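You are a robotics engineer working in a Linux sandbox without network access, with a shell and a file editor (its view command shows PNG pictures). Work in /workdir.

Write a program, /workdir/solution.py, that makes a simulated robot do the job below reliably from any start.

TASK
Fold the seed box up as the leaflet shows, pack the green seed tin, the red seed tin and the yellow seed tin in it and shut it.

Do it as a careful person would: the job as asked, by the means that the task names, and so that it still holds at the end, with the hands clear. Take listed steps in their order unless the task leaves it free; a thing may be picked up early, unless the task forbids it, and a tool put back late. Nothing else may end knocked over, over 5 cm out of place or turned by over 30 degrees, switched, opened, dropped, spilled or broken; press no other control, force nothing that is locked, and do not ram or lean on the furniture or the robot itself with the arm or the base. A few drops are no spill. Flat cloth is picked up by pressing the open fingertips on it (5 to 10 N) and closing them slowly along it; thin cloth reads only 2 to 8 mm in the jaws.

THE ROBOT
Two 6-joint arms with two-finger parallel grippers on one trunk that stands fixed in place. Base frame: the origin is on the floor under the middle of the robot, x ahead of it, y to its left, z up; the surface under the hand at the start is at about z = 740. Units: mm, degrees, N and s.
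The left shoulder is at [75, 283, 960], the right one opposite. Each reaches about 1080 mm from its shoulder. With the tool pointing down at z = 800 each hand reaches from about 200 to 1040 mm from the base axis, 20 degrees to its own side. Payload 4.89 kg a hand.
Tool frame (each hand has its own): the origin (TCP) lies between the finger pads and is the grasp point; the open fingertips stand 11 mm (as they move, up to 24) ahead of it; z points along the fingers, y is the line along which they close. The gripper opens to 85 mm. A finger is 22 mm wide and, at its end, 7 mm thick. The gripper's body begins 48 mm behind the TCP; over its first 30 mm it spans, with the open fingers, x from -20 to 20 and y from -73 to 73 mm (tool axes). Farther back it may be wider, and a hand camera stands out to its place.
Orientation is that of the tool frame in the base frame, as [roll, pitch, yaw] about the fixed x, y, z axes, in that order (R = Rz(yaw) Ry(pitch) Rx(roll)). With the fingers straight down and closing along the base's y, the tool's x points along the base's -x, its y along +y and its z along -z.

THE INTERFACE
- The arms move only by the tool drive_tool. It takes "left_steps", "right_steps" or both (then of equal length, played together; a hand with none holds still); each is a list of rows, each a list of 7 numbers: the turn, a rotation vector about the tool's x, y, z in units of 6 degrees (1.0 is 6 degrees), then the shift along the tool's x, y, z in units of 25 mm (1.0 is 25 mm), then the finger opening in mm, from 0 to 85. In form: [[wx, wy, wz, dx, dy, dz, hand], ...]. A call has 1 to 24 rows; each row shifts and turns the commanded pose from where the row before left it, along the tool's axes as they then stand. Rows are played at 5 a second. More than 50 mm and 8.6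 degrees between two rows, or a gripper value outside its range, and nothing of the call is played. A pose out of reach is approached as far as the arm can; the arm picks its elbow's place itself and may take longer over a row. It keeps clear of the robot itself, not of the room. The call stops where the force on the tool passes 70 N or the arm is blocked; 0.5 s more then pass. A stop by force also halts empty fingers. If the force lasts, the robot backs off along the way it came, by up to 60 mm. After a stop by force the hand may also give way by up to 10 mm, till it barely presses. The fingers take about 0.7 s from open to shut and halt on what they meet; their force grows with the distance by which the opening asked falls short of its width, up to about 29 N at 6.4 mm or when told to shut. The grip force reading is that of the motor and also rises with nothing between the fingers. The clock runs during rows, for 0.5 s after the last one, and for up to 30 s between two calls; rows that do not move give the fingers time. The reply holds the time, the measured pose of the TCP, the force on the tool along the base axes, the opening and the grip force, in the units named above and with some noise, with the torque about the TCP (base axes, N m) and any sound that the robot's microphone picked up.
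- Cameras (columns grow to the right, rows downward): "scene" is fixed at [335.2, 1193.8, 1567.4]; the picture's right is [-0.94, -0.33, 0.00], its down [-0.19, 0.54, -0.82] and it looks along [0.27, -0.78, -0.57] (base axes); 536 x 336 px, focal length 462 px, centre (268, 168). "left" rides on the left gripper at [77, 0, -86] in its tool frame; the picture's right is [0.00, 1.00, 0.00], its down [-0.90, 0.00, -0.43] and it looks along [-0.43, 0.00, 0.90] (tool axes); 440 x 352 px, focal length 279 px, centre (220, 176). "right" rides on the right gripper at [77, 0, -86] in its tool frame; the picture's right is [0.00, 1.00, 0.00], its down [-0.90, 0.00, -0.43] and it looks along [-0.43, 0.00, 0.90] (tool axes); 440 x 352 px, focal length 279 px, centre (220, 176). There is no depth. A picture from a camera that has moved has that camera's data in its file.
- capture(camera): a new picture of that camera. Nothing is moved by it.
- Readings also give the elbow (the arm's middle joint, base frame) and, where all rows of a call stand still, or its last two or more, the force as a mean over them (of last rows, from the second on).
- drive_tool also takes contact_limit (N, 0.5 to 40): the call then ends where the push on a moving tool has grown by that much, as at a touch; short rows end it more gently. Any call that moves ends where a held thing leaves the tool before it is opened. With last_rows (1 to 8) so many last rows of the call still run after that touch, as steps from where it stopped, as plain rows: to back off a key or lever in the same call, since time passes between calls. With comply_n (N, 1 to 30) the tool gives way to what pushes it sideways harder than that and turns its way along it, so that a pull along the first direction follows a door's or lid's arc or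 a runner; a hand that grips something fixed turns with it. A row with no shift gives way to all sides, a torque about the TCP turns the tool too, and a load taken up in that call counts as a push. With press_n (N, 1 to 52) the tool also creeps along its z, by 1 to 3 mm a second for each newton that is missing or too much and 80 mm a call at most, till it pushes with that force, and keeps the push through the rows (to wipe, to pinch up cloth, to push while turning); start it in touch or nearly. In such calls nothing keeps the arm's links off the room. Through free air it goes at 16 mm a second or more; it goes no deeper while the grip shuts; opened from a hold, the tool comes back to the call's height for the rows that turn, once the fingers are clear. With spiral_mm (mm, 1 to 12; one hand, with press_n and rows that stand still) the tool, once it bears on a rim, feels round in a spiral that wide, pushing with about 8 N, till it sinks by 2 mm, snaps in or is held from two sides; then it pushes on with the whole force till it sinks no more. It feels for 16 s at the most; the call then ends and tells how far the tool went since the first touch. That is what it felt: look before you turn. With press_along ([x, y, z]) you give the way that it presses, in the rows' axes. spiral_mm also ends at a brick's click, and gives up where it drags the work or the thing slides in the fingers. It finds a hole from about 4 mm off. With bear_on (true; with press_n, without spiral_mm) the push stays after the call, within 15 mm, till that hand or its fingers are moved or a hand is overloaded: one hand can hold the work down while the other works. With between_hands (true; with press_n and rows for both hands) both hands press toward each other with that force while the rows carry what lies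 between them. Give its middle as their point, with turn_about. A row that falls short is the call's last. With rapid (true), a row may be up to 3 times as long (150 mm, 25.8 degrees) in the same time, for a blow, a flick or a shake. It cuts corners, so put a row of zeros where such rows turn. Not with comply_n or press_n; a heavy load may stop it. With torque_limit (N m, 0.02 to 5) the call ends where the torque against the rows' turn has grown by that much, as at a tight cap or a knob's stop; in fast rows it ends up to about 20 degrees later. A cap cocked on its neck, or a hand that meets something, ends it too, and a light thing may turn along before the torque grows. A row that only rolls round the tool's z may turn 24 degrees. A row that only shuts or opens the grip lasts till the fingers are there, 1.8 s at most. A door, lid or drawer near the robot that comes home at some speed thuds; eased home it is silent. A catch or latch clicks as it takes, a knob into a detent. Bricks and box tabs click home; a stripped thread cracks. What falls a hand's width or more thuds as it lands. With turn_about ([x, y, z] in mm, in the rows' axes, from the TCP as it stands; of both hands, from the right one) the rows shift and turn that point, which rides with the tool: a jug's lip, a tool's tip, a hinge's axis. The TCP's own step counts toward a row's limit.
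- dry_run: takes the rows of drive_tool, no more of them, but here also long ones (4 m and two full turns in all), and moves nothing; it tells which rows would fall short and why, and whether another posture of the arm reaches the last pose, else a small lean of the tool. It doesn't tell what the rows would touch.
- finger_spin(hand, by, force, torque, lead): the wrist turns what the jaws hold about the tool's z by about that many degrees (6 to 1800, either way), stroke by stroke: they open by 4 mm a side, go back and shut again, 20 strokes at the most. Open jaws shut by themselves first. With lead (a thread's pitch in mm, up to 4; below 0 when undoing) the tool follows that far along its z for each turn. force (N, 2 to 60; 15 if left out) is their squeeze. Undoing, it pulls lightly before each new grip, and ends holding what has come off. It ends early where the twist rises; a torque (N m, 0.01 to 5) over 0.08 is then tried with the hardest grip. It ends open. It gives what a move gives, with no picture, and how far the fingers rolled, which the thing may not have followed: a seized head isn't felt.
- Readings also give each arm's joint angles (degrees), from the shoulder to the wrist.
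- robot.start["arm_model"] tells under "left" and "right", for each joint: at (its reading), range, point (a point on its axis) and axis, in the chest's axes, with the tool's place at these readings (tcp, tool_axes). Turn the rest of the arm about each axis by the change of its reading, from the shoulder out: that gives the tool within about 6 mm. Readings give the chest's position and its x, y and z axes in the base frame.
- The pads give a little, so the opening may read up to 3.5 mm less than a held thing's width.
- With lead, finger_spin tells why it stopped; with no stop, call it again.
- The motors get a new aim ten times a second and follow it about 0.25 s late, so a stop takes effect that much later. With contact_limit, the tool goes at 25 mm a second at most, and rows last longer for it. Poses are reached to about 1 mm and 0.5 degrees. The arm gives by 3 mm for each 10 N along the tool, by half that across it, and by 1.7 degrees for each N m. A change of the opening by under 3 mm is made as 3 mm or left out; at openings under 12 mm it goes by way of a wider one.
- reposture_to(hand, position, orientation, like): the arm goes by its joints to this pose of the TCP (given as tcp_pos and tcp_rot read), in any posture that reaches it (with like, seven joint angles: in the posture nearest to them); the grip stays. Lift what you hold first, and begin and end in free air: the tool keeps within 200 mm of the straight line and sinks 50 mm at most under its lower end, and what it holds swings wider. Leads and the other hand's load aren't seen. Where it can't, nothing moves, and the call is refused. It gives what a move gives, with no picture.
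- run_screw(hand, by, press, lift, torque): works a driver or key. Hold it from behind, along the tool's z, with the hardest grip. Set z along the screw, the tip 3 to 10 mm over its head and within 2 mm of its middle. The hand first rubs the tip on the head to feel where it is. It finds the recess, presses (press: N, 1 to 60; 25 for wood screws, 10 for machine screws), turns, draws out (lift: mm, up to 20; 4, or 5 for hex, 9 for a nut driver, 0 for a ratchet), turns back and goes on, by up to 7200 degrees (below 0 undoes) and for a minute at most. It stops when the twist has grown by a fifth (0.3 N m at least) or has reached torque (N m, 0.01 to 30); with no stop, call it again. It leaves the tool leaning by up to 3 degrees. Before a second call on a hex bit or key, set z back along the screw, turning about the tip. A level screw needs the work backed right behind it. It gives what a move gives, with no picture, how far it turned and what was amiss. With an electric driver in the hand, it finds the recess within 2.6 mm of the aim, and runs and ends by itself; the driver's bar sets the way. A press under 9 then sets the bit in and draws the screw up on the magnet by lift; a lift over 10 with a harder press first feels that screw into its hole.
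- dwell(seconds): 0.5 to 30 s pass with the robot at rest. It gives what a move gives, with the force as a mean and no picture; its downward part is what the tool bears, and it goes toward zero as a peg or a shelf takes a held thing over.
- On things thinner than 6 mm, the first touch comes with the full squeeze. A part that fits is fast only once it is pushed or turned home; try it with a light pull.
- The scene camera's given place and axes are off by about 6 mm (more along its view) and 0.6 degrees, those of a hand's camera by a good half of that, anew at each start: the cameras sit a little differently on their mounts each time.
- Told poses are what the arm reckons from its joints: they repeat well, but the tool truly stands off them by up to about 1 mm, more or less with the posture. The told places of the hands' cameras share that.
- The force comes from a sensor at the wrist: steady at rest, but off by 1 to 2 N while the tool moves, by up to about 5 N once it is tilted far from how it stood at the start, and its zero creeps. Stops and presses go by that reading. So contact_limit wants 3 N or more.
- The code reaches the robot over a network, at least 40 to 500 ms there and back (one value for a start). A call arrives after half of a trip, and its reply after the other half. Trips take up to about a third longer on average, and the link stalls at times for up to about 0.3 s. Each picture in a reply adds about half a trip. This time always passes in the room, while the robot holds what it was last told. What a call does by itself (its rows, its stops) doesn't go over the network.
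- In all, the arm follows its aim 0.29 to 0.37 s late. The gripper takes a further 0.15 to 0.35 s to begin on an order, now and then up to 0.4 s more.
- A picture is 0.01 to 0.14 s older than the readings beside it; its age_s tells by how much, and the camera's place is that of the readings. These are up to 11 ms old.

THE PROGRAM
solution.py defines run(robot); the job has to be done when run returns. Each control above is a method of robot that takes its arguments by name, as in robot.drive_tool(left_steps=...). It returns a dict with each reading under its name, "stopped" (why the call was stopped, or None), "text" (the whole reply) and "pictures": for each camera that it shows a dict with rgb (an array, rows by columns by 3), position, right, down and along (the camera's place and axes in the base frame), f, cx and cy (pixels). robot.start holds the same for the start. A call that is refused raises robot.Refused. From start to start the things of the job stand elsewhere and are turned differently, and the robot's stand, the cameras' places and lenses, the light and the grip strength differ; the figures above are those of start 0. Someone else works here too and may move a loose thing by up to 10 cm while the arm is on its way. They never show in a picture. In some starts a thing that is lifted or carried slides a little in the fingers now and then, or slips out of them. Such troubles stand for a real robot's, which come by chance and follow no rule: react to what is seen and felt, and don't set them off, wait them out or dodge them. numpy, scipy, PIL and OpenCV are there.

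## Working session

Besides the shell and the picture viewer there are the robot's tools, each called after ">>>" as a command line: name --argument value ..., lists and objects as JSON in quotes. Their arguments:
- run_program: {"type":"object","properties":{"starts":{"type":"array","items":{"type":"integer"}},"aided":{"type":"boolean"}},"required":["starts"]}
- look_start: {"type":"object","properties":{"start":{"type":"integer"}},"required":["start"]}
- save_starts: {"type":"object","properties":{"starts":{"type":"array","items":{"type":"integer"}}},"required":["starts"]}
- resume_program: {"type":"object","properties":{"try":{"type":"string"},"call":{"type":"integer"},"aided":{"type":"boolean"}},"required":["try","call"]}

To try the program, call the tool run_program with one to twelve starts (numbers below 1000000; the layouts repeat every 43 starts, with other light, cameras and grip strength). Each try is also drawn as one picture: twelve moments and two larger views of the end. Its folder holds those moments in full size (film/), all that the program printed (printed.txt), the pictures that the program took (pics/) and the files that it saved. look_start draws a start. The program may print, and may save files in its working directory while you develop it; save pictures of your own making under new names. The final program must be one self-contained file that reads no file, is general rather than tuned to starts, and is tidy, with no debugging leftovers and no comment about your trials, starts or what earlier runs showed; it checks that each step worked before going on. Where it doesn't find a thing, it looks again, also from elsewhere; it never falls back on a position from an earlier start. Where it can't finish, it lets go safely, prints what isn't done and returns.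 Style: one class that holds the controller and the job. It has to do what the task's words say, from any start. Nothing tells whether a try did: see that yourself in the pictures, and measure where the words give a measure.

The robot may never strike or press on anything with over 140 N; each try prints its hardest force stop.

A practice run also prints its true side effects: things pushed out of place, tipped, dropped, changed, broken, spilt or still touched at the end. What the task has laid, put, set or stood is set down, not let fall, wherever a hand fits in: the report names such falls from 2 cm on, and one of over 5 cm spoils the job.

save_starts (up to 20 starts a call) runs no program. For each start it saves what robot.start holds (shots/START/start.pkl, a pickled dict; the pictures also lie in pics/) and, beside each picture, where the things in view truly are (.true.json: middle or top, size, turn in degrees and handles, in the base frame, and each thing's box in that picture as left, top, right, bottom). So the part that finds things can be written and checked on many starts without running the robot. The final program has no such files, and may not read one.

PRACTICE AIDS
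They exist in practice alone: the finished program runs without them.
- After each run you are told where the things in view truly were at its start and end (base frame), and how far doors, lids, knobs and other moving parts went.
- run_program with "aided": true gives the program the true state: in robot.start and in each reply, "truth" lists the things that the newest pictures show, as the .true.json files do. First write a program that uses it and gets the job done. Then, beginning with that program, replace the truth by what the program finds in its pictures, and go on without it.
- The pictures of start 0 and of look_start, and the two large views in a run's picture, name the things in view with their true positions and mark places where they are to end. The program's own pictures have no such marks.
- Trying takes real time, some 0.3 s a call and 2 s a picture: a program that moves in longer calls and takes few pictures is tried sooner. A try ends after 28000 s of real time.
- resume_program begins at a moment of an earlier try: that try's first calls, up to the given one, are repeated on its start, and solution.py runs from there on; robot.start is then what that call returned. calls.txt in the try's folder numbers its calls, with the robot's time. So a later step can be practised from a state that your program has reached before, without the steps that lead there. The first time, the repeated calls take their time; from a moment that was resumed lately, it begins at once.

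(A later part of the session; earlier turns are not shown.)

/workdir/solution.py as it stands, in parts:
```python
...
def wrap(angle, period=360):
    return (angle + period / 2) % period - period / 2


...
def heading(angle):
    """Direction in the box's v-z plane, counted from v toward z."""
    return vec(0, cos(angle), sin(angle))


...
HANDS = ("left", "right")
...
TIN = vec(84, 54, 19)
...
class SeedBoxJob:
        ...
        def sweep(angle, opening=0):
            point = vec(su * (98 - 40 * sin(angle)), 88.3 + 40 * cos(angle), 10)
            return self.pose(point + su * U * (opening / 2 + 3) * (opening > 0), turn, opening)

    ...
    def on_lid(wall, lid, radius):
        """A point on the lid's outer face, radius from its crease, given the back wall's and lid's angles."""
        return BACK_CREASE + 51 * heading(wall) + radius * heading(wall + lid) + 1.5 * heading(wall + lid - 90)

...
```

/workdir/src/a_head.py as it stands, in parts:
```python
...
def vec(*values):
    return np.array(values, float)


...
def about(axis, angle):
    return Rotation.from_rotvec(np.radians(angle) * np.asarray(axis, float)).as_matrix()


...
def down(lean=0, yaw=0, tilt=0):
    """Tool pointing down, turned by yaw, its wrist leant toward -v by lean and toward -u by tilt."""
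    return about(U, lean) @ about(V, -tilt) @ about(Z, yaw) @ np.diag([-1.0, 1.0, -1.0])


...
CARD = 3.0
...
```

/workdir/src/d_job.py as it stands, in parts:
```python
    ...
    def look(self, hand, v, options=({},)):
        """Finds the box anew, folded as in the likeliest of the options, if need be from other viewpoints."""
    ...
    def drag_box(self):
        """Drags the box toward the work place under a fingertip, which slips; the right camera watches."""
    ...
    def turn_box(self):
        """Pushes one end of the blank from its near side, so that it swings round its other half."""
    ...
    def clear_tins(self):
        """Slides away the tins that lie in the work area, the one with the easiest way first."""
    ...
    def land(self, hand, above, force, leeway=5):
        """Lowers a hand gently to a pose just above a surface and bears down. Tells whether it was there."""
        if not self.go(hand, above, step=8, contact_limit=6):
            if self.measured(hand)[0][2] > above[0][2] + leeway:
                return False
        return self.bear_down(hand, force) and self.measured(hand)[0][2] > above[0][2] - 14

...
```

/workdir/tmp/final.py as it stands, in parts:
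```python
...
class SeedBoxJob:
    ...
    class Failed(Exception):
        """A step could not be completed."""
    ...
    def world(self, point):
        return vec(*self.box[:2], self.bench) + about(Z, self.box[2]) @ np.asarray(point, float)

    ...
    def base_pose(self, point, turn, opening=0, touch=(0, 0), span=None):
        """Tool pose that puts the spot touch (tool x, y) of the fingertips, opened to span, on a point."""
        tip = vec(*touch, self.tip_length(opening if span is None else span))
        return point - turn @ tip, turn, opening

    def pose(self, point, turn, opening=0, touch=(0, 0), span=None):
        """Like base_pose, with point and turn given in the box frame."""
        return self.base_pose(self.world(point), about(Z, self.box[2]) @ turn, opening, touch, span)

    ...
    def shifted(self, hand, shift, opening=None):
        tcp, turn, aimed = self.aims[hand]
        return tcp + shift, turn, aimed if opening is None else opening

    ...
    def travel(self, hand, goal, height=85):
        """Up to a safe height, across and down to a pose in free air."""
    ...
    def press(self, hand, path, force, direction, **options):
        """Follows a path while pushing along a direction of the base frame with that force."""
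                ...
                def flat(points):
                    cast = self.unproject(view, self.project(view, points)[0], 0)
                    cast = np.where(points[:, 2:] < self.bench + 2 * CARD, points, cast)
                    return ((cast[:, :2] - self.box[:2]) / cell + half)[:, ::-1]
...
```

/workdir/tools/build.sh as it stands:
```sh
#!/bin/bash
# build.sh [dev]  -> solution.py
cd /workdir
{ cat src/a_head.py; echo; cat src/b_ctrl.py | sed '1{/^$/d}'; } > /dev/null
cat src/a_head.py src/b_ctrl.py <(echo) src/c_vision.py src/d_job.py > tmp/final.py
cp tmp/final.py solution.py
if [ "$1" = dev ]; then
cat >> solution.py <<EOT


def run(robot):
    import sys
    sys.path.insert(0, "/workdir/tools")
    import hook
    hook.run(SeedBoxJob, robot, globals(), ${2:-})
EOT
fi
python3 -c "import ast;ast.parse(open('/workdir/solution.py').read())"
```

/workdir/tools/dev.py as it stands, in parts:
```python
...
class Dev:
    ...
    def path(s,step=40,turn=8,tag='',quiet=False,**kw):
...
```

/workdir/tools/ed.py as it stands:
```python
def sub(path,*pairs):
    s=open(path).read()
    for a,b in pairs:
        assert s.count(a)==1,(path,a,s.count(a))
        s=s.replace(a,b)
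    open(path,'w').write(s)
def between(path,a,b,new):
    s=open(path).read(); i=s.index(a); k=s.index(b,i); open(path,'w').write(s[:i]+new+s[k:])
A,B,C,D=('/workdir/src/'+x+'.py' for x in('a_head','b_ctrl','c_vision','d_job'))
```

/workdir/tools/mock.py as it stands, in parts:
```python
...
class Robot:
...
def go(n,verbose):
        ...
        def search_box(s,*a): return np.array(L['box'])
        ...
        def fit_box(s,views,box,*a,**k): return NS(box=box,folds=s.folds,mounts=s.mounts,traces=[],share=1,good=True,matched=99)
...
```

>>> run_program --starts '[39,82]' --aided true

```text
start 39: the program ran to its end; ended at 233 s after 130 calls; force stops 0; side effects: none; picture: runs/066_start39/film.png
truly, at the start (base frame, mm): seed box middle [706.0, 259.0, 741.0], turned 169.0 degrees; seed tin middle [656.0, -170.0, 749.0], turned -167.0 degrees; seed box inside top [706.0, 257.0, 743.0], turned 169.0 degrees; seed tin middle [796.0, -215.0, 749.0], turned 179.0 degrees; seed tin middle [1010.0, -29.0, 749.0], turned 27.0 degrees; seed box right side middle [586.0, 281.0, 741.0], turned to 0.0 degrees (shut 90.0, open 0.0); seed box right back ear middle [565.0, 166.0, 741.0], turned to 0.0 degrees (shut 90.0, open 0.0); seed box right front ear middle [608.0, 397.0, 741.0], turned to -0.0 degrees (shut 90.0, open 0.0); seed box back wall middle [684.0, 143.0, 741.0], turned to -0.0 degrees (shut 90.0, open 0.0); seed box front wall middle [728.0, 374.0, 741.0], turned to -0.0 degrees (shut 90.0, open 0.0); seed box right lid wing middle [553.0, 51.0, 741.0], turned to 0.0 degrees (shut 90.0, open 0.0); seed box lid flap middle [644.0, -72.0, 741.0], turned to 0.0 degrees (shut 90.0, open 0.0); seed box wall top middle [733.0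, 402.0, 741.0], turned to -0.0 degrees (shut 90.0, open 0.0); seed box inner wall middle [738.0, 430.0, 741.0], turned to -0.0 degrees (shut 90.0, open 0.0); seed box lid middle [664.0, 33.0, 741.0], turned to 0.0 degrees (shut 90.0, open 0.0); seed box left side middle [826.0, 236.0, 741.0], turned to 0.0 degrees (shut 90.0, open 0.0)
truly, at the end (base frame, mm): seed box middle [674.0, 415.0, 742.0], turned 77.0 degrees; seed tin middle [661.0, -236.0, 749.0], turned -167.0 degrees; seed box inside top [672.0, 416.0, 744.0], turned 77.0 degrees; seed tin middle [796.0, -215.0, 749.0], turned 179.0 degrees; seed tin middle [1010.0, -29.0, 749.0], turned 27.0 degrees; seed box front wall middle [788.0, 388.0, 742.0], turned to 0.0 degrees (shut 90.0, open 0.0); seed box left side middle [646.0, 296.0, 742.0], turned to 0.3 degrees (shut 90.0, open 0.0); seed box back wall middle [560.0, 442.0, 742.0], turned to -1.4 degrees (shut 90.0, open 0.0); seed box right side middle [702.0, 534.0, 743.0], turned to 0.2 degrees (shut 90.0, open 0.0); seed box wall top middle [816.0, 382.0, 742.0], turned to -0.0 degrees (shut 90.0, open 0.0); seed box left front ear middle [760.0, 269.0, 742.0], turned to 0.2 degrees (shut 90.0, open 0.0); seed box inner wall middle [844.0, 375.0, 742.0], turned to -0.0 degrees (shut 90.0, open 0.0); seed box right front ear middle [816.0, 507.0, 743.0], turned to 0.3 degrees (shut 90.0, open 0.0); seed box left back ear middle [532.0, 323.0, 742.0], turned to 0.2 degrees (shut 90.0, open 0.0); seed box right back ear middle [588.0, 561.0, 744.0], turned to 0.4 degrees (shut 90.0, open 0.0); seed box lid middle [451.0, 468.0, 736.0], turned to -2.0 degrees (shut 90.0, open 0.0)
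truly, parts that move: seed box right side turns from 90 (shut) to 0 (open) degrees: 0 at the start, 0 to 0.2 on the way, 0.2 at the end; seed box right back ear turns from 90 (shut) to 0 (open) degrees: 0 at the start, 0 to 0.4 on the way, 0.4 at the end; seed box right front ear turns from 90 (shut) to 0 (open) degrees: -0 at the start, -0 to 0.3 on the way, 0.3 at the end; seed box back wall turns from 90 (shut) to 0 (open) degrees: -0 at the start, -2.1 to 0.2 on the way, -1.4 at the end; seed box front wall turns from 90 (shut) to 0 (open) degrees: -0 at the start, -0 to 0.2 on the way, 0 at the end; seed box right lid wing turns from 90 (shut) to 0 (open) degrees: 0 at the start, 0 to 0 on the way, 0 at the end; seed box lid flap turns from 90 (shut) to 0 (open) degrees: 0 at the start, 0 to 0 on the way, -0 at the end; seed box wall top turns from 90 (shut) to 0 (open) degrees: -0 at the start, -0 to -0 on the way, -0 at the end
survey ok: call 3, 2s, real 5s
Stopped: the box can't be made out. Not done: setting the blank out, folding the sides, folding the ears, folding the front wall, raising the back wall, folding the lid's wings and flap, packing the tins, shutting the lid.
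BW=-1 FW=0 IW=-0 LBE=0 LFE=0 LS=0 L=-2 RBE=0 RFE=0 RS=0 WT=-0

start 82: the program ran to its end; ended at 264 s after 132 calls; force stops 0; side effects: none; picture: runs/066_start82/film.png
truly, at the start (base frame, mm): seed box middle [706.0, 259.0, 741.0], turned 169.0 degrees; seed tin middle [656.0, -170.0, 749.0], turned -167.0 degrees; seed box inside top [706.0, 257.0, 743.0], turned 169.0 degrees; seed tin middle [796.0, -215.0, 749.0], turned 179.0 degrees; seed tin middle [1010.0, -29.0, 749.0], turned 27.0 degrees; seed box right side middle [586.0, 281.0, 741.0], turned to 0.0 degrees (shut 90.0, open 0.0); seed box right front ear middle [608.0, 397.0, 741.0], turned to -0.0 degrees (shut 90.0, open 0.0); seed box right back ear middle [565.0, 166.0, 741.0], turned to 0.0 degrees (shut 90.0, open 0.0); seed box front wall middle [728.0, 374.0, 741.0], turned to -0.0 degrees (shut 90.0, open 0.0); seed box lid flap middle [644.0, -72.0, 741.0], turned to 0.0 degrees (shut 90.0, open 0.0); seed box wall top middle [733.0, 402.0, 741.0], turned to -0.0 degrees (shut 90.0, open 0.0); seed box back wall middle [684.0, 143.0, 741.0], turned to -0.0 degrees (shut 90.0, open 0.0); seed box inner wall middle [738.0, 430.0, 741.0], turned to -0.0 degrees (shut 90.0, open 0.0); seed box right lid wing middle [553.0, 51.0, 741.0], turned to 0.0 degrees (shut 90.0, open 0.0); seed box left side middle [826.0, 236.0, 741.0], turned to 0.0 degrees (shut 90.0, open 0.0); seed box left lid wing middle [773.0, 9.0, 741.0], turned to 0.0 degrees (shut 90.0, open 0.0)
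truly, at the end (base frame, mm): seed box middle [672.0, 402.0, 742.0], turned 76.0 degrees; seed tin middle [661.0, -239.0, 749.0], turned -167.0 degrees; seed box inside top [670.0, 402.0, 744.0], turned 76.0 degrees; seed tin middle [796.0, -215.0, 749.0], turned 179.0 degrees; seed tin middle [1010.0, -29.0, 749.0], turned 27.0 degrees; seed box front wall middle [785.0, 373.0, 742.0], turned to 0.0 degrees (shut 90.0, open 0.0); seed box left side middle [641.0, 284.0, 742.0], turned to 0.4 degrees (shut 90.0, open 0.0); seed box right side middle [702.0, 520.0, 744.0], turned to 0.3 degrees (shut 90.0, open 0.0); seed box wall top middle [813.0, 366.0, 742.0], turned to -0.0 degrees (shut 90.0, open 0.0); seed box back wall middle [558.0, 431.0, 742.0], turned to -1.7 degrees (shut 90.0, open 0.0); seed box left front ear middle [755.0, 255.0, 742.0], turned to 0.2 degrees (shut 90.0, open 0.0); seed box inner wall middle [841.0, 359.0, 742.0], turned to 0.0 degrees (shut 90.0, open 0.0); seed box right front ear middle [816.0, 491.0, 744.0], turned to 0.2 degrees (shut 90.0, open 0.0); seed box left back ear middle [528.0, 312.0, 742.0], turned to 0.2 degrees (shut 90.0, open 0.0); seed box right back ear middle [589.0, 549.0, 744.0], turned to 0.3 degrees (shut 90.0, open 0.0); seed box lid middle [450.0, 458.0, 736.0], turned to -1.9 degrees (shut 90.0, open 0.0)
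truly, parts that move: seed box right side turns from 90 (shut) to 0 (open) degrees: 0 at the start, 0 to 0.3 on the way, 0.3 at the end; seed box right front ear turns from 90 (shut) to 0 (open) degrees: -0 at the start, -0 to 0.2 on the way, 0.2 at the end; seed box right back ear turns from 90 (shut) to 0 (open) degrees: 0 at the start, 0 to 0.3 on the way, 0.3 at the end; seed box front wall turns from 90 (shut) to 0 (open) degrees: -0 at the start, -0 to 0.1 on the way, 0 at the end; seed box lid flap turns from 90 (shut) to 0 (open) degrees: 0 at the start, 0 to 0 on the way, -0 at the end; seed box wall top turns from 90 (shut) to 0 (open) degrees: -0 at the start, -0.1 to -0 on the way, -0 at the end; seed box back wall turns from 90 (shut) to 0 (open) degrees: -0 at the start, -2.1 to 0.2 on the way, -1.7 at the end; seed box inner wall turns from 90 (shut) to 0 (open) degrees: -0 at the start, -0 to -0 on the way, 0 at the end
survey ok: call 3, 2s, real 6s
Stopped: the box can't be made out. Not done: setting the blank out, folding the sides, folding the ears, folding the front wall, raising the back wall, folding the lid's wings and flap, packing the tins, shutting the lid.
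BW=-2 FW=0 IW=0 LBE=0 LFE=0 LS=0 L=-2 RBE=0 RFE=0 RS=0 WT=-0
```

```bash
cd /workdir; grep -E "swing_box press|turn_box|fit |press<drag|>>" runs/066_start39/log.txt | cut -c1-170 | tail -36; ls runs/066_start39/*.pkl | tail -12
```

```text
      fit (657,196,136) m109 s1.00 err(-3.5,3.4,0.2)
58 101 press<drag_box press=12 |l2 (46.3,-29.6,2.9) w0.0 e(2.6,-1.6,5.9) F(2.6,-4.3,11.8)  BOX(657.7,196.2,135.7)
      fit (654,200,136) m117 s1.00 err(-3.5,3.5,0.2)
      fit (654,199,136) m93 s1.00 err(-3.5,2.6,0.1)
69 123 press<swing_box press=5 |l22 (9.7,-209,0.1) w0.0 e(0.6,-2.0,1.6) F(0.2,-3.8,5.3) |r F(0.0,-3.8,8.9)  BOX(662.6,182.2,112.9)
      fit (659,185,113) m69 s1.00 err(-3.6,2.4,0.1)
81 148 press<swing_box press=5 |l16 (35.8,-207,0.3) w0.0 e(0.4,-0.8,1.8) F(-1.4,-3.3,4.5) |r F(-0.9,-2.4,8.4)  BOX(664.2,172.2,96.0)
      fit (661,175,96.2) m67 s1.00 err(-3.4,2.5,0.3)
      fit (661,175,96.0) m86 s0.99 err(-3.7,3.1,0.1)
92 167 press<drag_box press=12 |l4 (71.5,3.1,2.9) w0.0 e(0.9,-1.1,5.7) F(-0.7,-5.9,12.7)  BOX(657.1,195.0,95.2)
      fit (653,198,95.3) m93 s1.00 err(-3.8,3.1,0.1)
      fit (654,197,95.5) m93 s1.00 err(-3.3,2.2,0.2)
97 173 travel<turn_box |r7 (-475,47.3,230) w85.2 
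98 177 travel<turn_box |l15 (-157,255,11.4) w0.0 
99 179 turn_box<bring_box conta=6 |l7 (-155,255,-13.9) w0.0 
100 184 turn_box<bring_box |l24 (11.3,285,-14.0) w0.0 BW=-2 BOX(663.8,241.3,72.5)
101 186 turn_box<bring_box |l3 (33.3,284,-14.1) w0.0  BOX(663.1,262.0,72.2)
102 187 turn_box<bring_box |l1 (-151,255,-14.9) w0.0 
      fit (646,243,65.2) m12 s0.12 err(-17.0,-19.2,-7.0)
      fit (661,265,72.3) m121 s0.96 err(-2.5,3.1,0.1)
      fit (659,265,72.3) m96 s1.00 err(-3.9,3.1,0.2)
110 202 press<drag_box press=12 |l9 (-42.3,-5.0,2.9) w0.0 e(0.9,2.2,6.8) F(-1.9,5.0,14.6)  BOX(658.6,201.3,70.6)
      fit (655,204,70.7) m89 s1.00 err(-3.7,2.9,0.1)
      fit (655,204,70.8) m92 s0.99 err(-3.4,2.5,0.2)
115 209 travel<turn_box |r8 (-458,-157,230) w85.2 
116 212 travel<turn_box |l12 (-156,256,11.0) w0.0 
117 214 turn_box<bring_box conta=6 |l7 (-154,255,-14.4) w0.0 
118 219 turn_box<bring_box |l24 (12.2,285,-13.9) w0.0  BOX(670.1,386.3,75.1)
119 221 turn_box<bring_box |l3 (34.0,284,-13.6) w0.0 BW=-1 BOX(673.9,415.1,76.7)
120 222 turn_box<bring_box |l1 (-150,255,-13.7) w0.0 
      fit (673,230,40.8) m0 s0.00 err(-1.2,-186,-35.9)
      fit (742,358,44.8) m5 s0.04 err(67.6,-57.4,-31.9)
      fit (673,263,41.8) m2 s0.01 err(-1.2,-152,-34.9)
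      fit (757,358,60.7) m15 s0.09 err(83.0,-57.2,-16.1)
      fit (673,230,40.8) m0 s0.00 err(-1.2,-186,-35.9)
      fit (762,362,54.3) m13 s0.07 err(87.8,-52.5,-22.5)
runs/066_start39/v073.pkl
runs/066_start39/v085.pkl
runs/066_start39/v091.pkl
runs/066_start39/v093.pkl
runs/066_start39/v096.pkl
runs/066_start39/v104.pkl
runs/066_start39/v109.pkl
runs/066_start39/v111.pkl
runs/066_start39/v114.pkl
runs/066_start39/v122.pkl
runs/066_start39/v124.pkl
runs/066_start39/v126.pkl
```

```bash
cd /workdir; cat > tmp/e3.py <<'EOF'
import sys; sys.path.insert(0,'/workdir/tools')
from ed import *
between(D,'    def turn_box(self):','    def feel_height','''    def turn_box(self):
        """Pushes one end of the blank away from the robot, so that it swings round its other half."""
        angle = -np.clip(self.box[2], -16, 30)
        spot, pivot = (vec(-132, 255, 0), vec(0, -60, 0)) if angle < 0 else (vec(-92.5, -180, 0), vec(0, 180, 0))
        self.travel("right", self.base_pose(vec(self.station[0], -280, self.bench + 230), down(), 85))
        self.travel("left", self.pose(spot + vec(-14, 0, 12), down(), touch=(-11, 0)))
        if self.go("left", self.pose(spot - 12 * U, down(), touch=(-11, 0)), step=4, contact_limit=6):
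            turns = [about(Z, a) for a in np.linspace(0, angle, 6)]
            self.go("left", *(self.pose(pivot + t @ (spot - pivot), t @ down(), touch=(-11, 0)) for t in turns), step=8)
            self.box = vec(*self.world(pivot - turns[-1] @ pivot)[:2], self.box[2] + angle)
            self.go("left", self.shifted("left", -8 * U))

    def set_pivot(self, hand):
        """Sets a fingertip on the middle of the floor, for the blank to turn about. Tells whether it is there."""
        turn = down(30 if hand == "right" else -30)
        self.travel(hand, self.base_pose(self.world(60 * Z), turn))
        return self.land(hand, self.base_pose(self.world((CARD + 5) * Z), turn), 8)

    def swing_lid_out(self):
        """Pushes round the front end of a blank that lies the other way round, so that its lid leaves the bench."""
        def beside(angle, gap=0, height=-1.5):
            return self.pose(about(Z, angle) @ (spot - gap * inward + height * Z), down(yaw=yaw + angle), touch=(-11, 0))

        spot, inward, yaw, goal = (vec(-120, -149.5, 0), V, 90, 150) if self.box[2] > 165 else (vec(94, -176, 0), -U, 180, 90)
        swung = max(-30, goal - self.box[2])
        self.travel("left", beside(0, 14, 20))
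        if self.set_pivot("right") and self.land("left", beside(0, 14, 5), 8):
            self.press("left", [*map(beside, np.linspace(0, swung, 7)), beside(swung, 10)], 5, -Z, step=8)
            self.box = self.box + swung * Z
        self.travel("left", self.shifted("left", 85 * Z))

    def swing_lid_in(self):
        """Swings the overhanging lid on, on a slanted finger that lifts it back over the bench's edge."""
        def under(yaw, depth=12, height=-4):
            spot = self.world((0, 0, height)) + about(Z, yaw) @ vec(depth - 136, 215, 0)
            return self.base_pose(spot, about(Z, 60 + yaw / 3) @ down(tilt=45), touch=(-11, 0))

        start, goal = self.box[2], 38
        self.travel("right", under(start, -14, -30))
        if self.set_pivot("left"):
            self.box = vec(*self.box[:2], (start + goal) / 2)
            self.go("right", under(start, height=-30), *map(under, np.linspace(start, goal, 12)), under(goal, -25), step=8)
        self.travel("right", self.base_pose(vec(self.station[0], -280, self.bench + 230), down(), 85))

    def bring_box(self, slack):
        """Brings the box to the work place, square to the bench as long as its ends lie flat."""
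        for _ in range(10 + int(abs(self.box[2]) / 12)):
            off = abs(self.box - self.station) / (6, 12, 2)
            askew = off[2] > slack and self.folds["front wall"] < 15
            if off[:2].max() <= slack and not askew:
                return
            self.clear_tins()
            if not askew or off[:2].max() > (2 if self.box[2] > 50 else 4):
                self.drag_box()
            elif self.box[2] > 105:
                self.swing_lid_out()
            elif self.box[2] > 50:
                self.swing_lid_in()
            else:
                self.turn_box()
            self.look("left", 110)
        raise self.Failed("the box could not be brought within reach of both hands")

''')
EOF
python3 tmp/e3.py; tools/build.sh; python3 tools/mock.py 2 39 82 125 2>&1 | grep -E "^[0-9]|swing_lid|pivot|Stopped|drag|look<bring|turn_box" | cut -c1-200; tools/build.sh dev 'stop="set_out"'
```

```text
39 front 550 station [660. 195.   0.] calls 343 pics 62 t 891 {'survey': 1, 'set_out': 314, 'fold_sides': 66, 'fold_ears': 103, 'fold_front': 96, 'fold_back_wall': 30, 'fold_lid_flaps': 130, 'pack': 8
    drag_box<bring_box {'gap': 139, 'ml': 258, 'mr': 208, 'low': 162, 'jl': -8, 'jr': 17}
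    look<bring_box {'gap': 80, 'ml': 128, 'mr': 153, 'low': 153, 'jl': 112, 'jr': 32}
    swing_lid_out<bring_box {'gap': 124, 'ml': 111, 'mr': 153, 'low': 153, 'jl': 119, 'jr': 32}
    set_pivot<swing_lid_out {'gap': 117, 'ml': 170, 'mr': 148, 'low': 153, 'jl': 105, 'jr': 32}
    swing_lid_in<bring_box {'gap': 64, 'ml': 293, 'mr': 148, 'low': 33, 'jl': 5, 'jr': -64}
    set_pivot<swing_lid_in {'gap': 169, 'ml': 299, 'mr': 357, 'low': 33, 'jl': 5, 'jr': -64}
    turn_box<bring_box {'gap': 247, 'ml': 292, 'mr': 216, 'low': 162, 'jl': -47, 'jr': 14}
82 front 450 station [560. 260.   0.] calls 346 pics 60 t 905 {'survey': 2, 'set_out': 327, 'fold_sides': 66, 'fold_ears': 103, 'fold_front': 96, 'fold_back_wall': 30, 'fold_lid_flaps': 130, 'pack': 8
    drag_box<bring_box {'gap': 101, 'ml': 270, 'mr': 253, 'low': 162, 'jl': 11, 'jr': 26}
    look<bring_box {'gap': 80, 'ml': 233, 'mr': 181, 'low': 153, 'jl': 117, 'jr': 41}
    swing_lid_out<bring_box {'gap': 119, 'ml': 217, 'mr': 181, 'low': 153, 'jl': 125, 'jr': 41}
    set_pivot<swing_lid_out {'gap': 120, 'ml': 305, 'mr': 177, 'low': 153, 'jl': 103, 'jr': 41}
    swing_lid_in<bring_box {'gap': 64, 'ml': 385, 'mr': 177, 'low': 28, 'jl': 14, 'jr': -49}
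    set_pivot<swing_lid_in {'gap': 161, 'ml': 394, 'mr': 343, 'low': 28, 'jl': 14, 'jr': -49}
    turn_box<bring_box {'gap': 251, 'ml': 386, 'mr': 266, 'low': 162, 'jl': 35, 'jr': 23}
125 front 650 station [760.  85.   0.] calls 351 pics 64 t 911 {'survey': 1, 'set_out': 333, 'fold_sides': 66, 'fold_ears': 103, 'fold_front': 96, 'fold_back_wall': 30, 'fold_lid_flaps': 130, 'pack': 
    drag_box<bring_box {'gap': 93, 'ml': 141, 'mr': 159, 'low': 162, 'jl': -19, 'jr': -8}
    look<bring_box {'gap': 85, 'ml': 48, 'mr': 124, 'low': 153, 'jl': 94, 'jr': 22}
    swing_lid_out<bring_box {'gap': 134, 'ml': 32, 'mr': 124, 'low': 153, 'jl': 101, 'jr': 22}
    set_pivot<swing_lid_out {'gap': 142, 'ml': 144, 'mr': 118, 'low': 153, 'jl': 76, 'jr': 22}
    swing_lid_in<bring_box {'gap': 65, 'ml': 182, 'mr': 118, 'low': 46, 'jl': -6, 'jr': -97}
    set_pivot<swing_lid_in {'gap': 178, 'ml': 188, 'mr': 364, 'low': 47, 'jl': -5, 'jr': -97}
    turn_box<bring_box {'gap': 244, 'ml': 177, 'mr': 159, 'low': 162, 'jl': -62, 'jr': 4}
```

>>> run_program --starts '[39,82]' --aided true

```text
start 39: the program ran to its end; ended at 310 s after 169 calls; force stops 0; side effects: none; picture: runs/067_start39/film.png
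truly, at the start (base frame, mm): seed box middle [706.0, 259.0, 741.0], turned 169.0 degrees; seed tin middle [656.0, -170.0, 749.0], turned -167.0 degrees; seed box inside top [706.0, 257.0, 743.0], turned 169.0 degrees; seed tin middle [796.0, -215.0, 749.0], turned 179.0 degrees; seed tin middle [1010.0, -29.0, 749.0], turned 27.0 degrees; seed box right side middle [586.0, 281.0, 741.0], turned to 0.0 degrees (shut 90.0, open 0.0); seed box right back ear middle [565.0, 166.0, 741.0], turned to 0.0 degrees (shut 90.0, open 0.0); seed box right front ear middle [608.0, 397.0, 741.0], turned to -0.0 degrees (shut 90.0, open 0.0); seed box back wall middle [684.0, 143.0, 741.0], turned to -0.0 degrees (shut 90.0, open 0.0); seed box front wall middle [728.0, 374.0, 741.0], turned to -0.0 degrees (shut 90.0, open 0.0); seed box right lid wing middle [553.0, 51.0, 741.0], turned to 0.0 degrees (shut 90.0, open 0.0); seed box lid flap middle [644.0, -72.0, 741.0], turned to 0.0 degrees (shut 90.0, open 0.0); seed box wall top middle [733.0, 402.0, 741.0], turned to -0.0 degrees (shut 90.0, open 0.0); seed box inner wall middle [738.0, 430.0, 741.0], turned to -0.0 degrees (shut 90.0, open 0.0); seed box lid middle [664.0, 33.0, 741.0], turned to 0.0 degrees (shut 90.0, open 0.0); seed box left side middle [826.0, 236.0, 741.0], turned to 0.0 degrees (shut 90.0, open 0.0)
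truly, at the end (base frame, mm): seed box middle [656.0, 197.0, 741.0], turned 1.0 degrees; seed tin middle [661.0, -237.0, 749.0], turned -167.0 degrees; seed box inside top [656.0, 199.0, 743.0], turned 1.0 degrees; seed tin middle [796.0, -215.0, 749.0], turned 179.0 degrees; seed tin middle [1010.0, -29.0, 749.0], turned 27.0 degrees; seed box inner wall middle [659.0, 22.0, 742.0], turned to -0.0 degrees (shut 90.0, open 0.0); seed box wall top middle [659.0, 51.0, 742.0], turned to 0.0 degrees (shut 90.0, open 0.0); seed box front wall middle [658.0, 80.0, 742.0], turned to 0.2 degrees (shut 90.0, open 0.0); seed box left front ear middle [536.0, 77.0, 742.0], turned to 0.2 degrees (shut 90.0, open 0.0); seed box back wall middle [653.0, 314.0, 742.0], turned to 0.0 degrees (shut 90.0, open 0.0); seed box left back ear middle [531.0, 311.0, 742.0], turned to 0.2 degrees (shut 90.0, open 0.0); seed box left side middle [534.0, 194.0, 742.0], turned to 0.3 degrees (shut 90.0, open 0.0); seed box lid middle [651.0, 426.0, 742.0], turned to -0.0 degrees (shut 90.0, open 0.0); seed box left lid wing middle [539.0, 427.0, 741.0], turned to -0.1 degrees (shut 90.0, open 0.0); seed box right front ear middle [780.0, 82.0, 742.0], turned to 0.0 degrees (shut 90.0, open 0.0); seed box right back ear middle [775.0, 316.0, 742.0], turned to 0.4 degrees (shut 90.0, open 0.0)
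truly, parts that move: seed box right side turns from 90 (shut) to 0 (open) degrees: 0 at the start, 0 to 0.3 on the way, 0.3 at the end; seed box right back ear turns from 90 (shut) to 0 (open) degrees: 0 at the start, 0 to 0.4 on the way, 0.4 at the end; seed box right front ear turns from 90 (shut) to 0 (open) degrees: -0 at the start, -0 to -0 on the way, 0 at the end; seed box back wall turns from 90 (shut) to 0 (open) degrees: -0 at the start, -1.3 to 6.6 on the way, 0 at the end; seed box front wall turns from 90 (shut) to 0 (open) degrees: -0 at the start, -0 to 0.2 on the way, 0.2 at the end; seed box right lid wing turns from 90 (shut) to 0 (open) degrees: 0 at the start, 0 to 0 on the way, 0 at the end; seed box lid flap turns from 90 (shut) to 0 (open) degrees: 0 at the start, 0 to 0 on the way, 0 at the end; seed box wall top turns from 90 (shut) to 0 (open) degrees: -0 at the start, -0 to -0 on the way, 0 at the end
survey ok: call 3, 2s, real 5s
set_out ok: call 169, 310s, real 542s
BW=0 FW=0 IW=-0 LBE=0 LFE=0 LLW=-0 LS=0 L=-0 RBE=0 RFE=0 WT=0

start 82: the program ran to its end; ended at 346 s after 168 calls; force stops 0; side effects: none; picture: runs/067_start82/film.png
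truly, at the start (base frame, mm): seed box middle [706.0, 259.0, 741.0], turned 169.0 degrees; seed tin middle [656.0, -170.0, 749.0], turned -167.0 degrees; seed box inside top [706.0, 257.0, 743.0], turned 169.0 degrees; seed tin middle [796.0, -215.0, 749.0], turned 179.0 degrees; seed tin middle [1010.0, -29.0, 749.0], turned 27.0 degrees; seed box right side middle [586.0, 281.0, 741.0], turned to 0.0 degrees (shut 90.0, open 0.0); seed box right front ear middle [608.0, 397.0, 741.0], turned to -0.0 degrees (shut 90.0, open 0.0); seed box right back ear middle [565.0, 166.0, 741.0], turned to 0.0 degrees (shut 90.0, open 0.0); seed box front wall middle [728.0, 374.0, 741.0], turned to -0.0 degrees (shut 90.0, open 0.0); seed box lid flap middle [644.0, -72.0, 741.0], turned to 0.0 degrees (shut 90.0, open 0.0); seed box wall top middle [733.0, 402.0, 741.0], turned to -0.0 degrees (shut 90.0, open 0.0); seed box back wall middle [684.0, 143.0, 741.0], turned to -0.0 degrees (shut 90.0, open 0.0); seed box inner wall middle [738.0, 430.0, 741.0], turned to -0.0 degrees (shut 90.0, open 0.0); seed box right lid wing middle [553.0, 51.0, 741.0], turned to 0.0 degrees (shut 90.0, open 0.0); seed box left side middle [826.0, 236.0, 741.0], turned to 0.0 degrees (shut 90.0, open 0.0); seed box left lid wing middle [773.0, 9.0, 741.0], turned to 0.0 degrees (shut 90.0, open 0.0)
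truly, at the end (base frame, mm): seed box middle [655.0, 195.0, 741.0], turned 1.0 degrees; seed tin middle [661.0, -238.0, 749.0], turned -167.0 degrees; seed box inside top [655.0, 197.0, 743.0], turned 1.0 degrees; seed tin middle [796.0, -215.0, 749.0], turned 179.0 degrees; seed tin middle [1010.0, -29.0, 749.0], turned 27.0 degrees; seed box inner wall middle [657.0, 20.0, 742.0], turned to 0.0 degrees (shut 90.0, open 0.0); seed box wall top middle [657.0, 49.0, 742.0], turned to -0.0 degrees (shut 90.0, open 0.0); seed box front wall middle [656.0, 78.0, 742.0], turned to 0.1 degrees (shut 90.0, open 0.0); seed box back wall middle [654.0, 312.0, 742.0], turned to 0.0 degrees (shut 90.0, open 0.0); seed box left front ear middle [534.0, 76.0, 742.0], turned to 0.3 degrees (shut 90.0, open 0.0); seed box left back ear middle [532.0, 310.0, 742.0], turned to 0.2 degrees (shut 90.0, open 0.0); seed box left side middle [533.0, 194.0, 742.0], turned to 0.5 degrees (shut 90.0, open 0.0); seed box lid middle [652.0, 424.0, 742.0], turned to -0.0 degrees (shut 90.0, open 0.0); seed box right front ear middle [778.0, 79.0, 742.0], turned to 0.2 degrees (shut 90.0, open 0.0); seed box left lid wing middle [540.0, 426.0, 742.0], turned to -0.0 degrees (shut 90.0, open 0.0); seed box right back ear middle [776.0, 313.0, 742.0], turned to 0.2 degrees (shut 90.0, open 0.0)
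truly, parts that move: seed box right side turns from 90 (shut) to 0 (open) degrees: 0 at the start, 0 to 0.3 on the way, 0.3 at the end; seed box right front ear turns from 90 (shut) to 0 (open) degrees: -0 at the start, -0 to 0.2 on the way, 0.2 at the end; seed box right back ear turns from 90 (shut) to 0 (open) degrees: 0 at the start, 0 to 0.2 on the way, 0.2 at the end; seed box front wall turns from 90 (shut) to 0 (open) degrees: -0 at the start, -0 to 0.1 on the way, 0.1 at the end; seed box lid flap turns from 90 (shut) to 0 (open) degrees: 0 at the start, 0 to 0 on the way, 0 at the end; seed box wall top turns from 90 (shut) to 0 (open) degrees: -0 at the start, -0.1 to -0 on the way, -0 at the end; seed box back wall turns from 90 (shut) to 0 (open) degrees: -0 at the start, -1.1 to 6.7 on the way, 0 at the end; seed box inner wall turns from 90 (shut) to 0 (open) degrees: -0 at the start, -0 to -0 on the way, 0 at the end
survey ok: call 3, 2s, real 5s
set_out ok: call 168, 346s, real 607s
BW=0 FW=0 IW=0 LBE=0 LFE=0 LLW=-0 LS=0 L=-0 RBE=0 RFE=0 WT=-0
```

```bash
cd /workdir; cat tools/model.py | head -60; grep -E "swing_lid_in|turn_box|fit |press<drag|>>" runs/067_start39/log.txt | cut -c1-170 | tail -46
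```

```text
import numpy as np
from dev import *
def arm(h,p,R):
    """returns dict of joint points, reach margin, joint angles"""
    sg=1 if h=='left' else -1
    S=A(60,420*sg,960); w2=p-242*R[:,2]
    d=w2[:2]-S[:2]; r=np.hypot(*d)
    a=np.arctan2(d[1],d[0])+sg*np.arcsin(min(1,134/r))
    f=A(np.cos(a),np.sin(a),0); n=A(-np.sin(a),np.cos(a),0)
    d5=unit(np.cross(R[:,2],n))
    w1=w2-100*d5; w1b=w1+sg*127*n
    q=A((w1-S)@f,w1[2]-S[2]); L=np.hypot(*q)
    c=np.clip((425**2+L*L-392.2**2)/(2*425*L),-1,1); e=np.arctan2(q[1],q[0])+np.arccos(c)
    E=S+425*(np.cos(e)*f+np.sin(e)*A(0,0,1))
    j6=np.degrees(np.arctan2(-R[:,1]@d5*-1,-R[:,0]@d5))
    return dict(S=S,E=E,w1b=w1b,w1=w1,w2=w2,n=n*sg,d5=d5,margin=817.2-L,j6=j6,j5=np.degrees(np.arccos(R[:,2]@n)))
def seg(a,b,r,k=None):
    k=k or int(np.linalg.norm(b-a)/(r*0.7))+2
    return [np.r_[a+(b-a)*t,r] for t in np.linspace(0,1,k)]
def hand_local(w):
    t=tipz(w); s=[]; yr=37-(85.4-w)/2; dz=t-11.4
    phi=np.radians(46*(85-w)/85)
    for sy in (1,-1):
        y0=w/2
        for x in (-7.7,0,7.7): s+=seg(A(x,sy*(y0+3.3),t-3.3),A(x,sy*(y0+3.3),t-37),3.3)
        s+=seg(A(0,sy*(y0+7),t-11),A(0,sy*(y0+7),t-37),6)
        fj=A(0,sy*(13.2+yr),t-44.5); fo=A(0,sy*(31.2+yr),t-51)
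        dj=A(0,sy*(30.6+31.5*np.cos(phi)+3.7*np.sin(phi)),-83+31.5*np.sin(phi)-3.7*np.cos(phi))
        for x in (-13,13): s+=seg(fj+A(x,0,0),A(x,sy*13.2,-77),6.5)
        for x in (-7,7): s+=seg(fj+A(x,0,0),fo+A(x,0,0),7)+seg(fo+A(x,0,0),dj+A(x,0,0),7)+seg(dj+A(x,0,0),A(x,sy*30,-83),8)
    s+=seg(A(0,0,-100),A(0,0,-200),40)
    s+=[A(-38,0,-88,20),A(-38,0,-105,20),A(83,0,-98,23),A(55,0,-115,12)]
    return np.array(s)
def spheres(h,p,R,w):
    L=hand_local(w); G=np.c_[L[:,:3]@R.T+p,L[:,3]]
    a=arm(h,p,R); z=R[:,2]
    s=seg(a['w2']+45*z,a['w2']-15*z,44)+seg(a['w2'],a['w1']-15*a['d5'],44)+seg(a['w1'],a['w1b']+15*a['n'],44)+seg(a['w1b'],a['E'],45)+seg(a['E'],a['E']-135*a['n'],62)+seg(a['E']-135*a['n'],a['S']-135*a['n'],58)
    return G,np.array(s),a
def gap(a,b): return (np.linalg.norm(a[:,None,:3]-b[None,:,:3],axis=2)-a[:,None,3]-b[None,:,3]).min()
def check(l,r):
    Gl,Al,al=spheres('left',*l); Gr,Ar,ar=spheres('right',*r)
    return dict(gap=gap(np.r_[Gl,Al],np.r_[Gr,Ar]),ml=al['margin'],mr=ar['margin'],jl=al['j6'],jr=ar['j6'],low=min((Al[:,2]-Al[:,3]).min(),(Ar[:,2]-Ar[:,3]).min())-740)
if __name__=='__main__':
    for h,p,R in (('left',A(590.9,343.9,1075.4),D),('right',A(659.1,-238.4,971.9),D),('left',A(900.2,150.1,959.1),ry(-30)@D),('right',A(795,69.7,820),ry(10)@D),('right',A(930.2,5.7,986.9),ry(-20.8)@D),('right',A(773.2,110,819.1),ry(9.2)@D)):
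        print(arm(h,p,R))
      fit (655,191,156) m64 s1.00 err(-4.0,2.1,0.1)
      fit (666,179,134) m74 s1.00 err(-3.9,2.1,0.1)
      fit (667,181,134) m102 s1.00 err(-2.8,3.4,0.1)
56 100 press<drag_box press=12 |l4 (59.5,-30.0,2.7) w0.0 e(0.9,-1.2,6.1) F(1.6,-3.7,11.2)  BOX(659.1,193.4,134.9)
      fit (656,197,135) m116 s1.00 err(-3.0,3.4,0.3)
58 101 press<drag_box press=12 |l2 (44.8,-27.0,2.6) w0.0 e(1.4,-1.8,5.8) F(3.0,-5.6,13.4)  BOX(656.9,196.0,135.1)
      fit (654,199,135) m114 s0.99 err(-3.0,3.3,0.2)
      fit (653,198,135) m92 s1.00 err(-3.7,2.5,0.1)
      fit (658,184,113) m68 s1.00 err(-3.5,2.2,0.1)
      fit (659,174,95.9) m67 s1.00 err(-4.0,2.2,0.2)
      fit (660,174,95.7) m87 s0.99 err(-3.5,3.0,0.0)
92 168 press<drag_box press=12 |l4 (72.3,3.3,2.8) w0.0 e(1.0,-1.3,5.8) F(0.3,-5.0,9.9)  BOX(656.0,195.0,94.2)
      fit (653,198,94.2) m95 s1.00 err(-3.1,3.1,0.0)
      fit (652,197,94.5) m91 s0.99 err(-3.5,2.1,0.3)
97 176 travel<swing_lid_in |r17 (-158,217,-37.4) w0.0 e(-1.5,-0.1,0.4) 
101 189 swing_lid_in<bring_box |l F(0.5,2.3,7.3) |r24 (-135,210,-11.6) w0.0 BW=7 L=4 LLW=3 BOX(659.8,201.4,72.6)
102 194 swing_lid_in<bring_box |l F(2.3,1.7,6.8) |r22 (-48.3,264,-11.6) w0.0 BW=0 L=-0 BOX(670.9,201.7,45.4)
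103 199 travel<swing_lid_in |l F(0.4,2.6,7.8) |r20 (-435,-195,229) w85.2 e(2.8,0.5,-0.9) 
      fit (652,209,66.3) m10 s0.09 err(-19.1,7.7,20.9)
      fit (667,204,45.4) m103 s1.00 err(-3.7,2.3,0.0)
107 204 travel<turn_box |r2 (-354,-330,230) w85.2 
108 206 travel<turn_box |l10 (-158,256,12.5) w0.0 
109 208 turn_box<bring_box conta=6 |l4 (-155,255,-0.2) w0.0 
110 214 turn_box<bring_box |l24 (12.5,285,-0.4) w0.0 LLW=0 BOX(706.5,209.2,20.9)
111 215 turn_box<bring_box |l3 (33.9,284,-0.3) w0.0  BOX(711.2,209.7,17.7)
112 216 turn_box<bring_box |l1 (-150,257,-0.5) w0.0 
      fit (707,213,17.7) m144 s0.98 err(-3.8,3.4,0.0)
      fit (708,213,17.8) m108 s1.00 err(-3.4,2.9,0.1)
120 231 press<drag_box press=12 |l7 (-55.1,60.5,2.8) w0.0 e(2.7,-0.4,6.5) F(4.4,-0.8,12.3)  BOX(663.0,209.3,17.2)
      fit (660,212,17.1) m93 s1.00 err(-3.5,2.7,-0.1)
122 232 press<drag_box press=12 |l3 (-22.5,35.6,2.6) w0.0 e(2.0,1.0,6.3) F(1.8,4.0,11.1)  BOX(655.8,198.3,17.0)
      fit (652,201,17.0) m89 s1.00 err(-3.5,2.6,0.0)
      fit (652,200,17.0) m100 s0.99 err(-3.4,2.3,0.0)
127 239 travel<turn_box |r8 (-139,-460,230) w85.2 
128 242 travel<turn_box |l10 (-159,255,12.4) w0.0 e(-1.8,-0.9,0.4) 
129 243 turn_box<bring_box conta=6 |l4 (-154,255,0.2) w0.0 
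130 247 turn_box<bring_box |l17 (-44.3,283,-0.3) w0.0  BOX(680.3,198.3,1.7)
131 248 turn_box<bring_box |l1 (-150,256,-0.2) w0.0 
      fit (677,201,1.9) m118 s0.98 err(-3.3,3.1,0.2)
      fit (677,201,1.7) m93 s1.00 err(-3.1,2.7,-0.1)
139 262 press<drag_box press=12 |l4 (-29.7,40.7,2.7) w0.0 e(3.0,0.1,5.9) F(4.8,0.5,11.5)  BOX(660.1,197.8,1.3)
      fit (657,201,1.2) m88 s1.00 err(-3.5,2.8,-0.0)
141 263 press<drag_box press=12 |l2 (-14.3,39.7,2.5) w0.0 e(2.8,0.0,5.9) F(3.4,0.7,13.4)  BOX(655.8,197.0,1.2)
      fit (652,200,1.3) m88 s1.00 err(-3.6,2.7,0.1)
      fit (652,200,1.3) m107 s0.97 err(-3.6,3.0,0.1)
      fit (656,198,1.1) m604 s0.98 err(-0.2,0.6,-0.1) left[-1.84, 3.96, 3.86, 0.18, 0.16, 0.05] right[-2.38, 1.56, 7.36, -0.15, -0.04, 0.11]
```

```bash
cd /workdir; rm -rf bak/src_067; cp -r src bak/src_067; tools/build.sh; awk 'length>120{print FILENAME": "FNR": "length}' solution.py; grep -c "^class" solution.py; grep -n -E "open\(|truth|pickle|import " solution.py; grep -n "#" solution.py | grep -v -- "-----"; python3 -m pyflakes solution.py 2>&1 | head
```

```text
solution.py: 676: 123
solution.py: 733: 121
solution.py: 735: 126
solution.py: 753: 123
solution.py: 795: 125
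solution.py: 868: 122
solution.py: 1083: 123
solution.py: 1141: 124
solution.py: 1253: 121
solution.py: 1335: 123
1
6:import re
7:from contextlib import suppress
8:from types import SimpleNamespace
10:import cv2
11:import numpy as np
12:from scipy.optimize import least_squares
13:from scipy.spatial.transform import Rotation
99:# Ways to hold the box down: the hand, its spot (u, v), lean and force, and the v that the other hand looks from.
python3.13: No module named pyflakes
```

```bash
cd /workdir; for n in 676 733 735 753 795 868 1083 1141 1253 1335; do sed -n "${n}p" solution.py; done
```

```text
            fit = self.fit_box(views, self.search_box(views[:1], range(-4, 5, 2), 20), mounts=HANDS, reaches=(16, 8, 4, 3))
            return self.pose(about(Z, angle) @ (spot - gap * inward + height * Z), down(yaw=yaw + angle), touch=(-11, 0))
        spot, inward, yaw, goal = (vec(-120, -149.5, 0), V, 90, 150) if self.box[2] > 165 else (vec(94, -176, 0), -U, 180, 90)
            self.go("right", under(start, height=-30), *map(under, np.linspace(start, goal, 12)), under(goal, -25), step=8)
        fit = self.fit_box(views, self.box, mounts=HANDS, reaches=(16, 8, 4, 3), traces=[t for f in alone for t in f.traces])
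            spots = np.mgrid[self.bench_front + 55:self.bench_front + 450:12, self.bench_end + 55:150:12].reshape(2, -1).T
        self.go("left", *(sweep(60, w) for w in (0, 20, 35, 50, 65, 65)), *(sweep(a, 65) for a in np.linspace(70, 135, 7)))
        sprung = [{"front wall": 50, "wall top": top, "inner wall": inner} for top, inner in ((57, 30), (57, 60), (30, 30))]
        return self.base_pose(vec(*spot, self.bench + height), down(yaw=wrap(turn - 45, 180) + 45), opening, span=TIN[1])
        return self.on_lid(90, lid, 173.2) - 1.5 * heading(lid) + 25 * heading(90 + lid + flap) + 1.5 * heading(lid + flap)
```

```bash
cd /workdir; cat > tmp/e4.py <<'EOF'
import sys; sys.path.insert(0,'/workdir/tools')
from ed import *
sub(D,
('''            fit = self.fit_box(views, self.search_box(views[:1], range(-4, 5, 2), 20), mounts=HANDS, reaches=(16, 8, 4, 3))
''','''            closer = self.search_box(views[:1], range(-4, 5, 2), 20)
            fit = self.fit_box(views, closer, mounts=HANDS, reaches=(16, 8, 4, 3))
'''),
('''            return self.pose(about(Z, angle) @ (spot - gap * inward + height * Z), down(yaw=yaw + angle), touch=(-11, 0))
''','''            point = about(Z, angle) @ (spot - gap * inward + height * Z)
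            return self.pose(point, down(yaw=yaw + angle), touch=(-11, 0))
'''),
('''        spot, inward, yaw, goal = (vec(-120, -149.5, 0), V, 90, 150) if self.box[2] > 165 else (vec(94, -176, 0), -U, 180, 90)
''','''        at_ear, at_inner_wall = (vec(-120, -149.5, 0), V, 90, 150), (vec(94, -176, 0), -U, 180, 90)
        spot, inward, yaw, goal = at_ear if self.box[2] > 165 else at_inner_wall
'''),
('''            self.go("right", under(start, height=-30), *map(under, np.linspace(start, goal, 12)), under(goal, -25), step=8)
''','''            arc = map(under, np.linspace(start, goal, 12))
            self.go("right", under(start, height=-30), *arc, under(goal, -25), step=8)
'''),
('''        fit = self.fit_box(views, self.box, mounts=HANDS, reaches=(16, 8, 4, 3), traces=[t for f in alone for t in f.traces])
''','''        traces = [trace for fit in alone for trace in fit.traces]
        fit = self.fit_box(views, self.box, mounts=HANDS, reaches=(16, 8, 4, 3), traces=traces)
'''),
('''            spots = np.mgrid[self.bench_front + 55:self.bench_front + 450:12, self.bench_end + 55:150:12].reshape(2, -1).T
            spots = spots[(spots[:, 0] < self.bench_front + 270) | (spots <= tin.at + 1).all(axis=1)]
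''','''            front = self.bench_front
            spots = np.mgrid[front + 55:front + 450:12, self.bench_end + 55:150:12].reshape(2, -1).T
            spots = spots[(spots[:, 0] < front + 270) | (spots <= tin.at + 1).all(axis=1)]
'''),
('''        self.go("left", *(sweep(60, w) for w in (0, 20, 35, 50, 65, 65)), *(sweep(a, 65) for a in np.linspace(70, 135, 7)))
''','''        self.go("left", *(sweep(60, w) for w in (0, 20, 35, 50, 65, 65)),
                *(sweep(a, 65) for a in np.linspace(70, 135, 7)))
'''),
('''        sprung = [{"front wall": 50, "wall top": top, "inner wall": inner} for top, inner in ((57, 30), (57, 60), (30, 30))]
''','''        sprung = [{"front wall": 50, "wall top": top, "inner wall": inner}
                  for top, inner in ((57, 30), (57, 60), (30, 30))]
'''),
('''        return self.base_pose(vec(*spot, self.bench + height), down(yaw=wrap(turn - 45, 180) + 45), opening, span=TIN[1])
''','''        across = down(yaw=wrap(turn - 45, 180) + 45)
        return self.base_pose(vec(*spot, self.bench + height), across, opening, span=TIN[1])
'''),
('''        return self.on_lid(90, lid, 173.2) - 1.5 * heading(lid) + 25 * heading(90 + lid + flap) + 1.5 * heading(lid + flap)
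''','''        crease = self.on_lid(90, lid, 173.2) - 1.5 * heading(lid)
        return crease + 25 * heading(90 + lid + flap) + 1.5 * heading(lid + flap)
'''),
('''"""Swings the overhanging lid on, on a slanted finger that lifts it back over the bench's edge."""''',
 '''"""Swings the overhanging lid further round on a slanted finger, which lifts it back over the bench's edge."""'''))
EOF
python3 tmp/e4.py; tools/build.sh; awk 'length>120{print FILENAME": "FNR": "length}' solution.py; python3 tools/mock.py 1 0 3 39 2>&1 | cut -c1-160; rm -rf bak/src_068; cp -r src bak/src_068; cp solution.py bak/solution_068.py
```

```text
   slide yellow [ 955. -119.] -> [ 821 -127]
The box is folded, packed and shut.
0 front 550 station [660. 195.   0.] calls 261 pics 48 t 672 
    raise_back_wall<fold_back_wall {'gap': 117, 'ml': 337, 'mr': 118, 'low': 33, 'jl': 90, 'jr': 33}
   slide green [639. -25.] -> [585 -81]
   slide yellow [ 859. -180.] -> [ 777 -189]
The box is folded, packed and shut.
3 front 506 station [616. 230.   0.] calls 269 pics 51 t 686 
    raise_back_wall<fold_back_wall {'gap': 117, 'ml': 372, 'mr': 129, 'low': 33, 'jl': 101, 'jr': 37}
   slide green [ 656 -170] -> [ 653 -245]
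   slide yellow [1010  -29] -> [821 -29]
The box is folded, packed and shut.
39 front 550 station [660. 195.   0.] calls 343 pics 62 t 891 
    swing_lid_in<bring_box {'gap': 64, 'ml': 293, 'mr': 148, 'low': 33, 'jl': 5, 'jr': -64}
    set_pivot<swing_lid_in {'gap': 169, 'ml': 299, 'mr': 357, 'low': 33, 'jl': 5, 'jr': -64}
    raise_back_wall<fold_back_wall {'gap': 117, 'ml': 338, 'mr': 119, 'low': 33, 'jl': 90, 'jr': 33}
```

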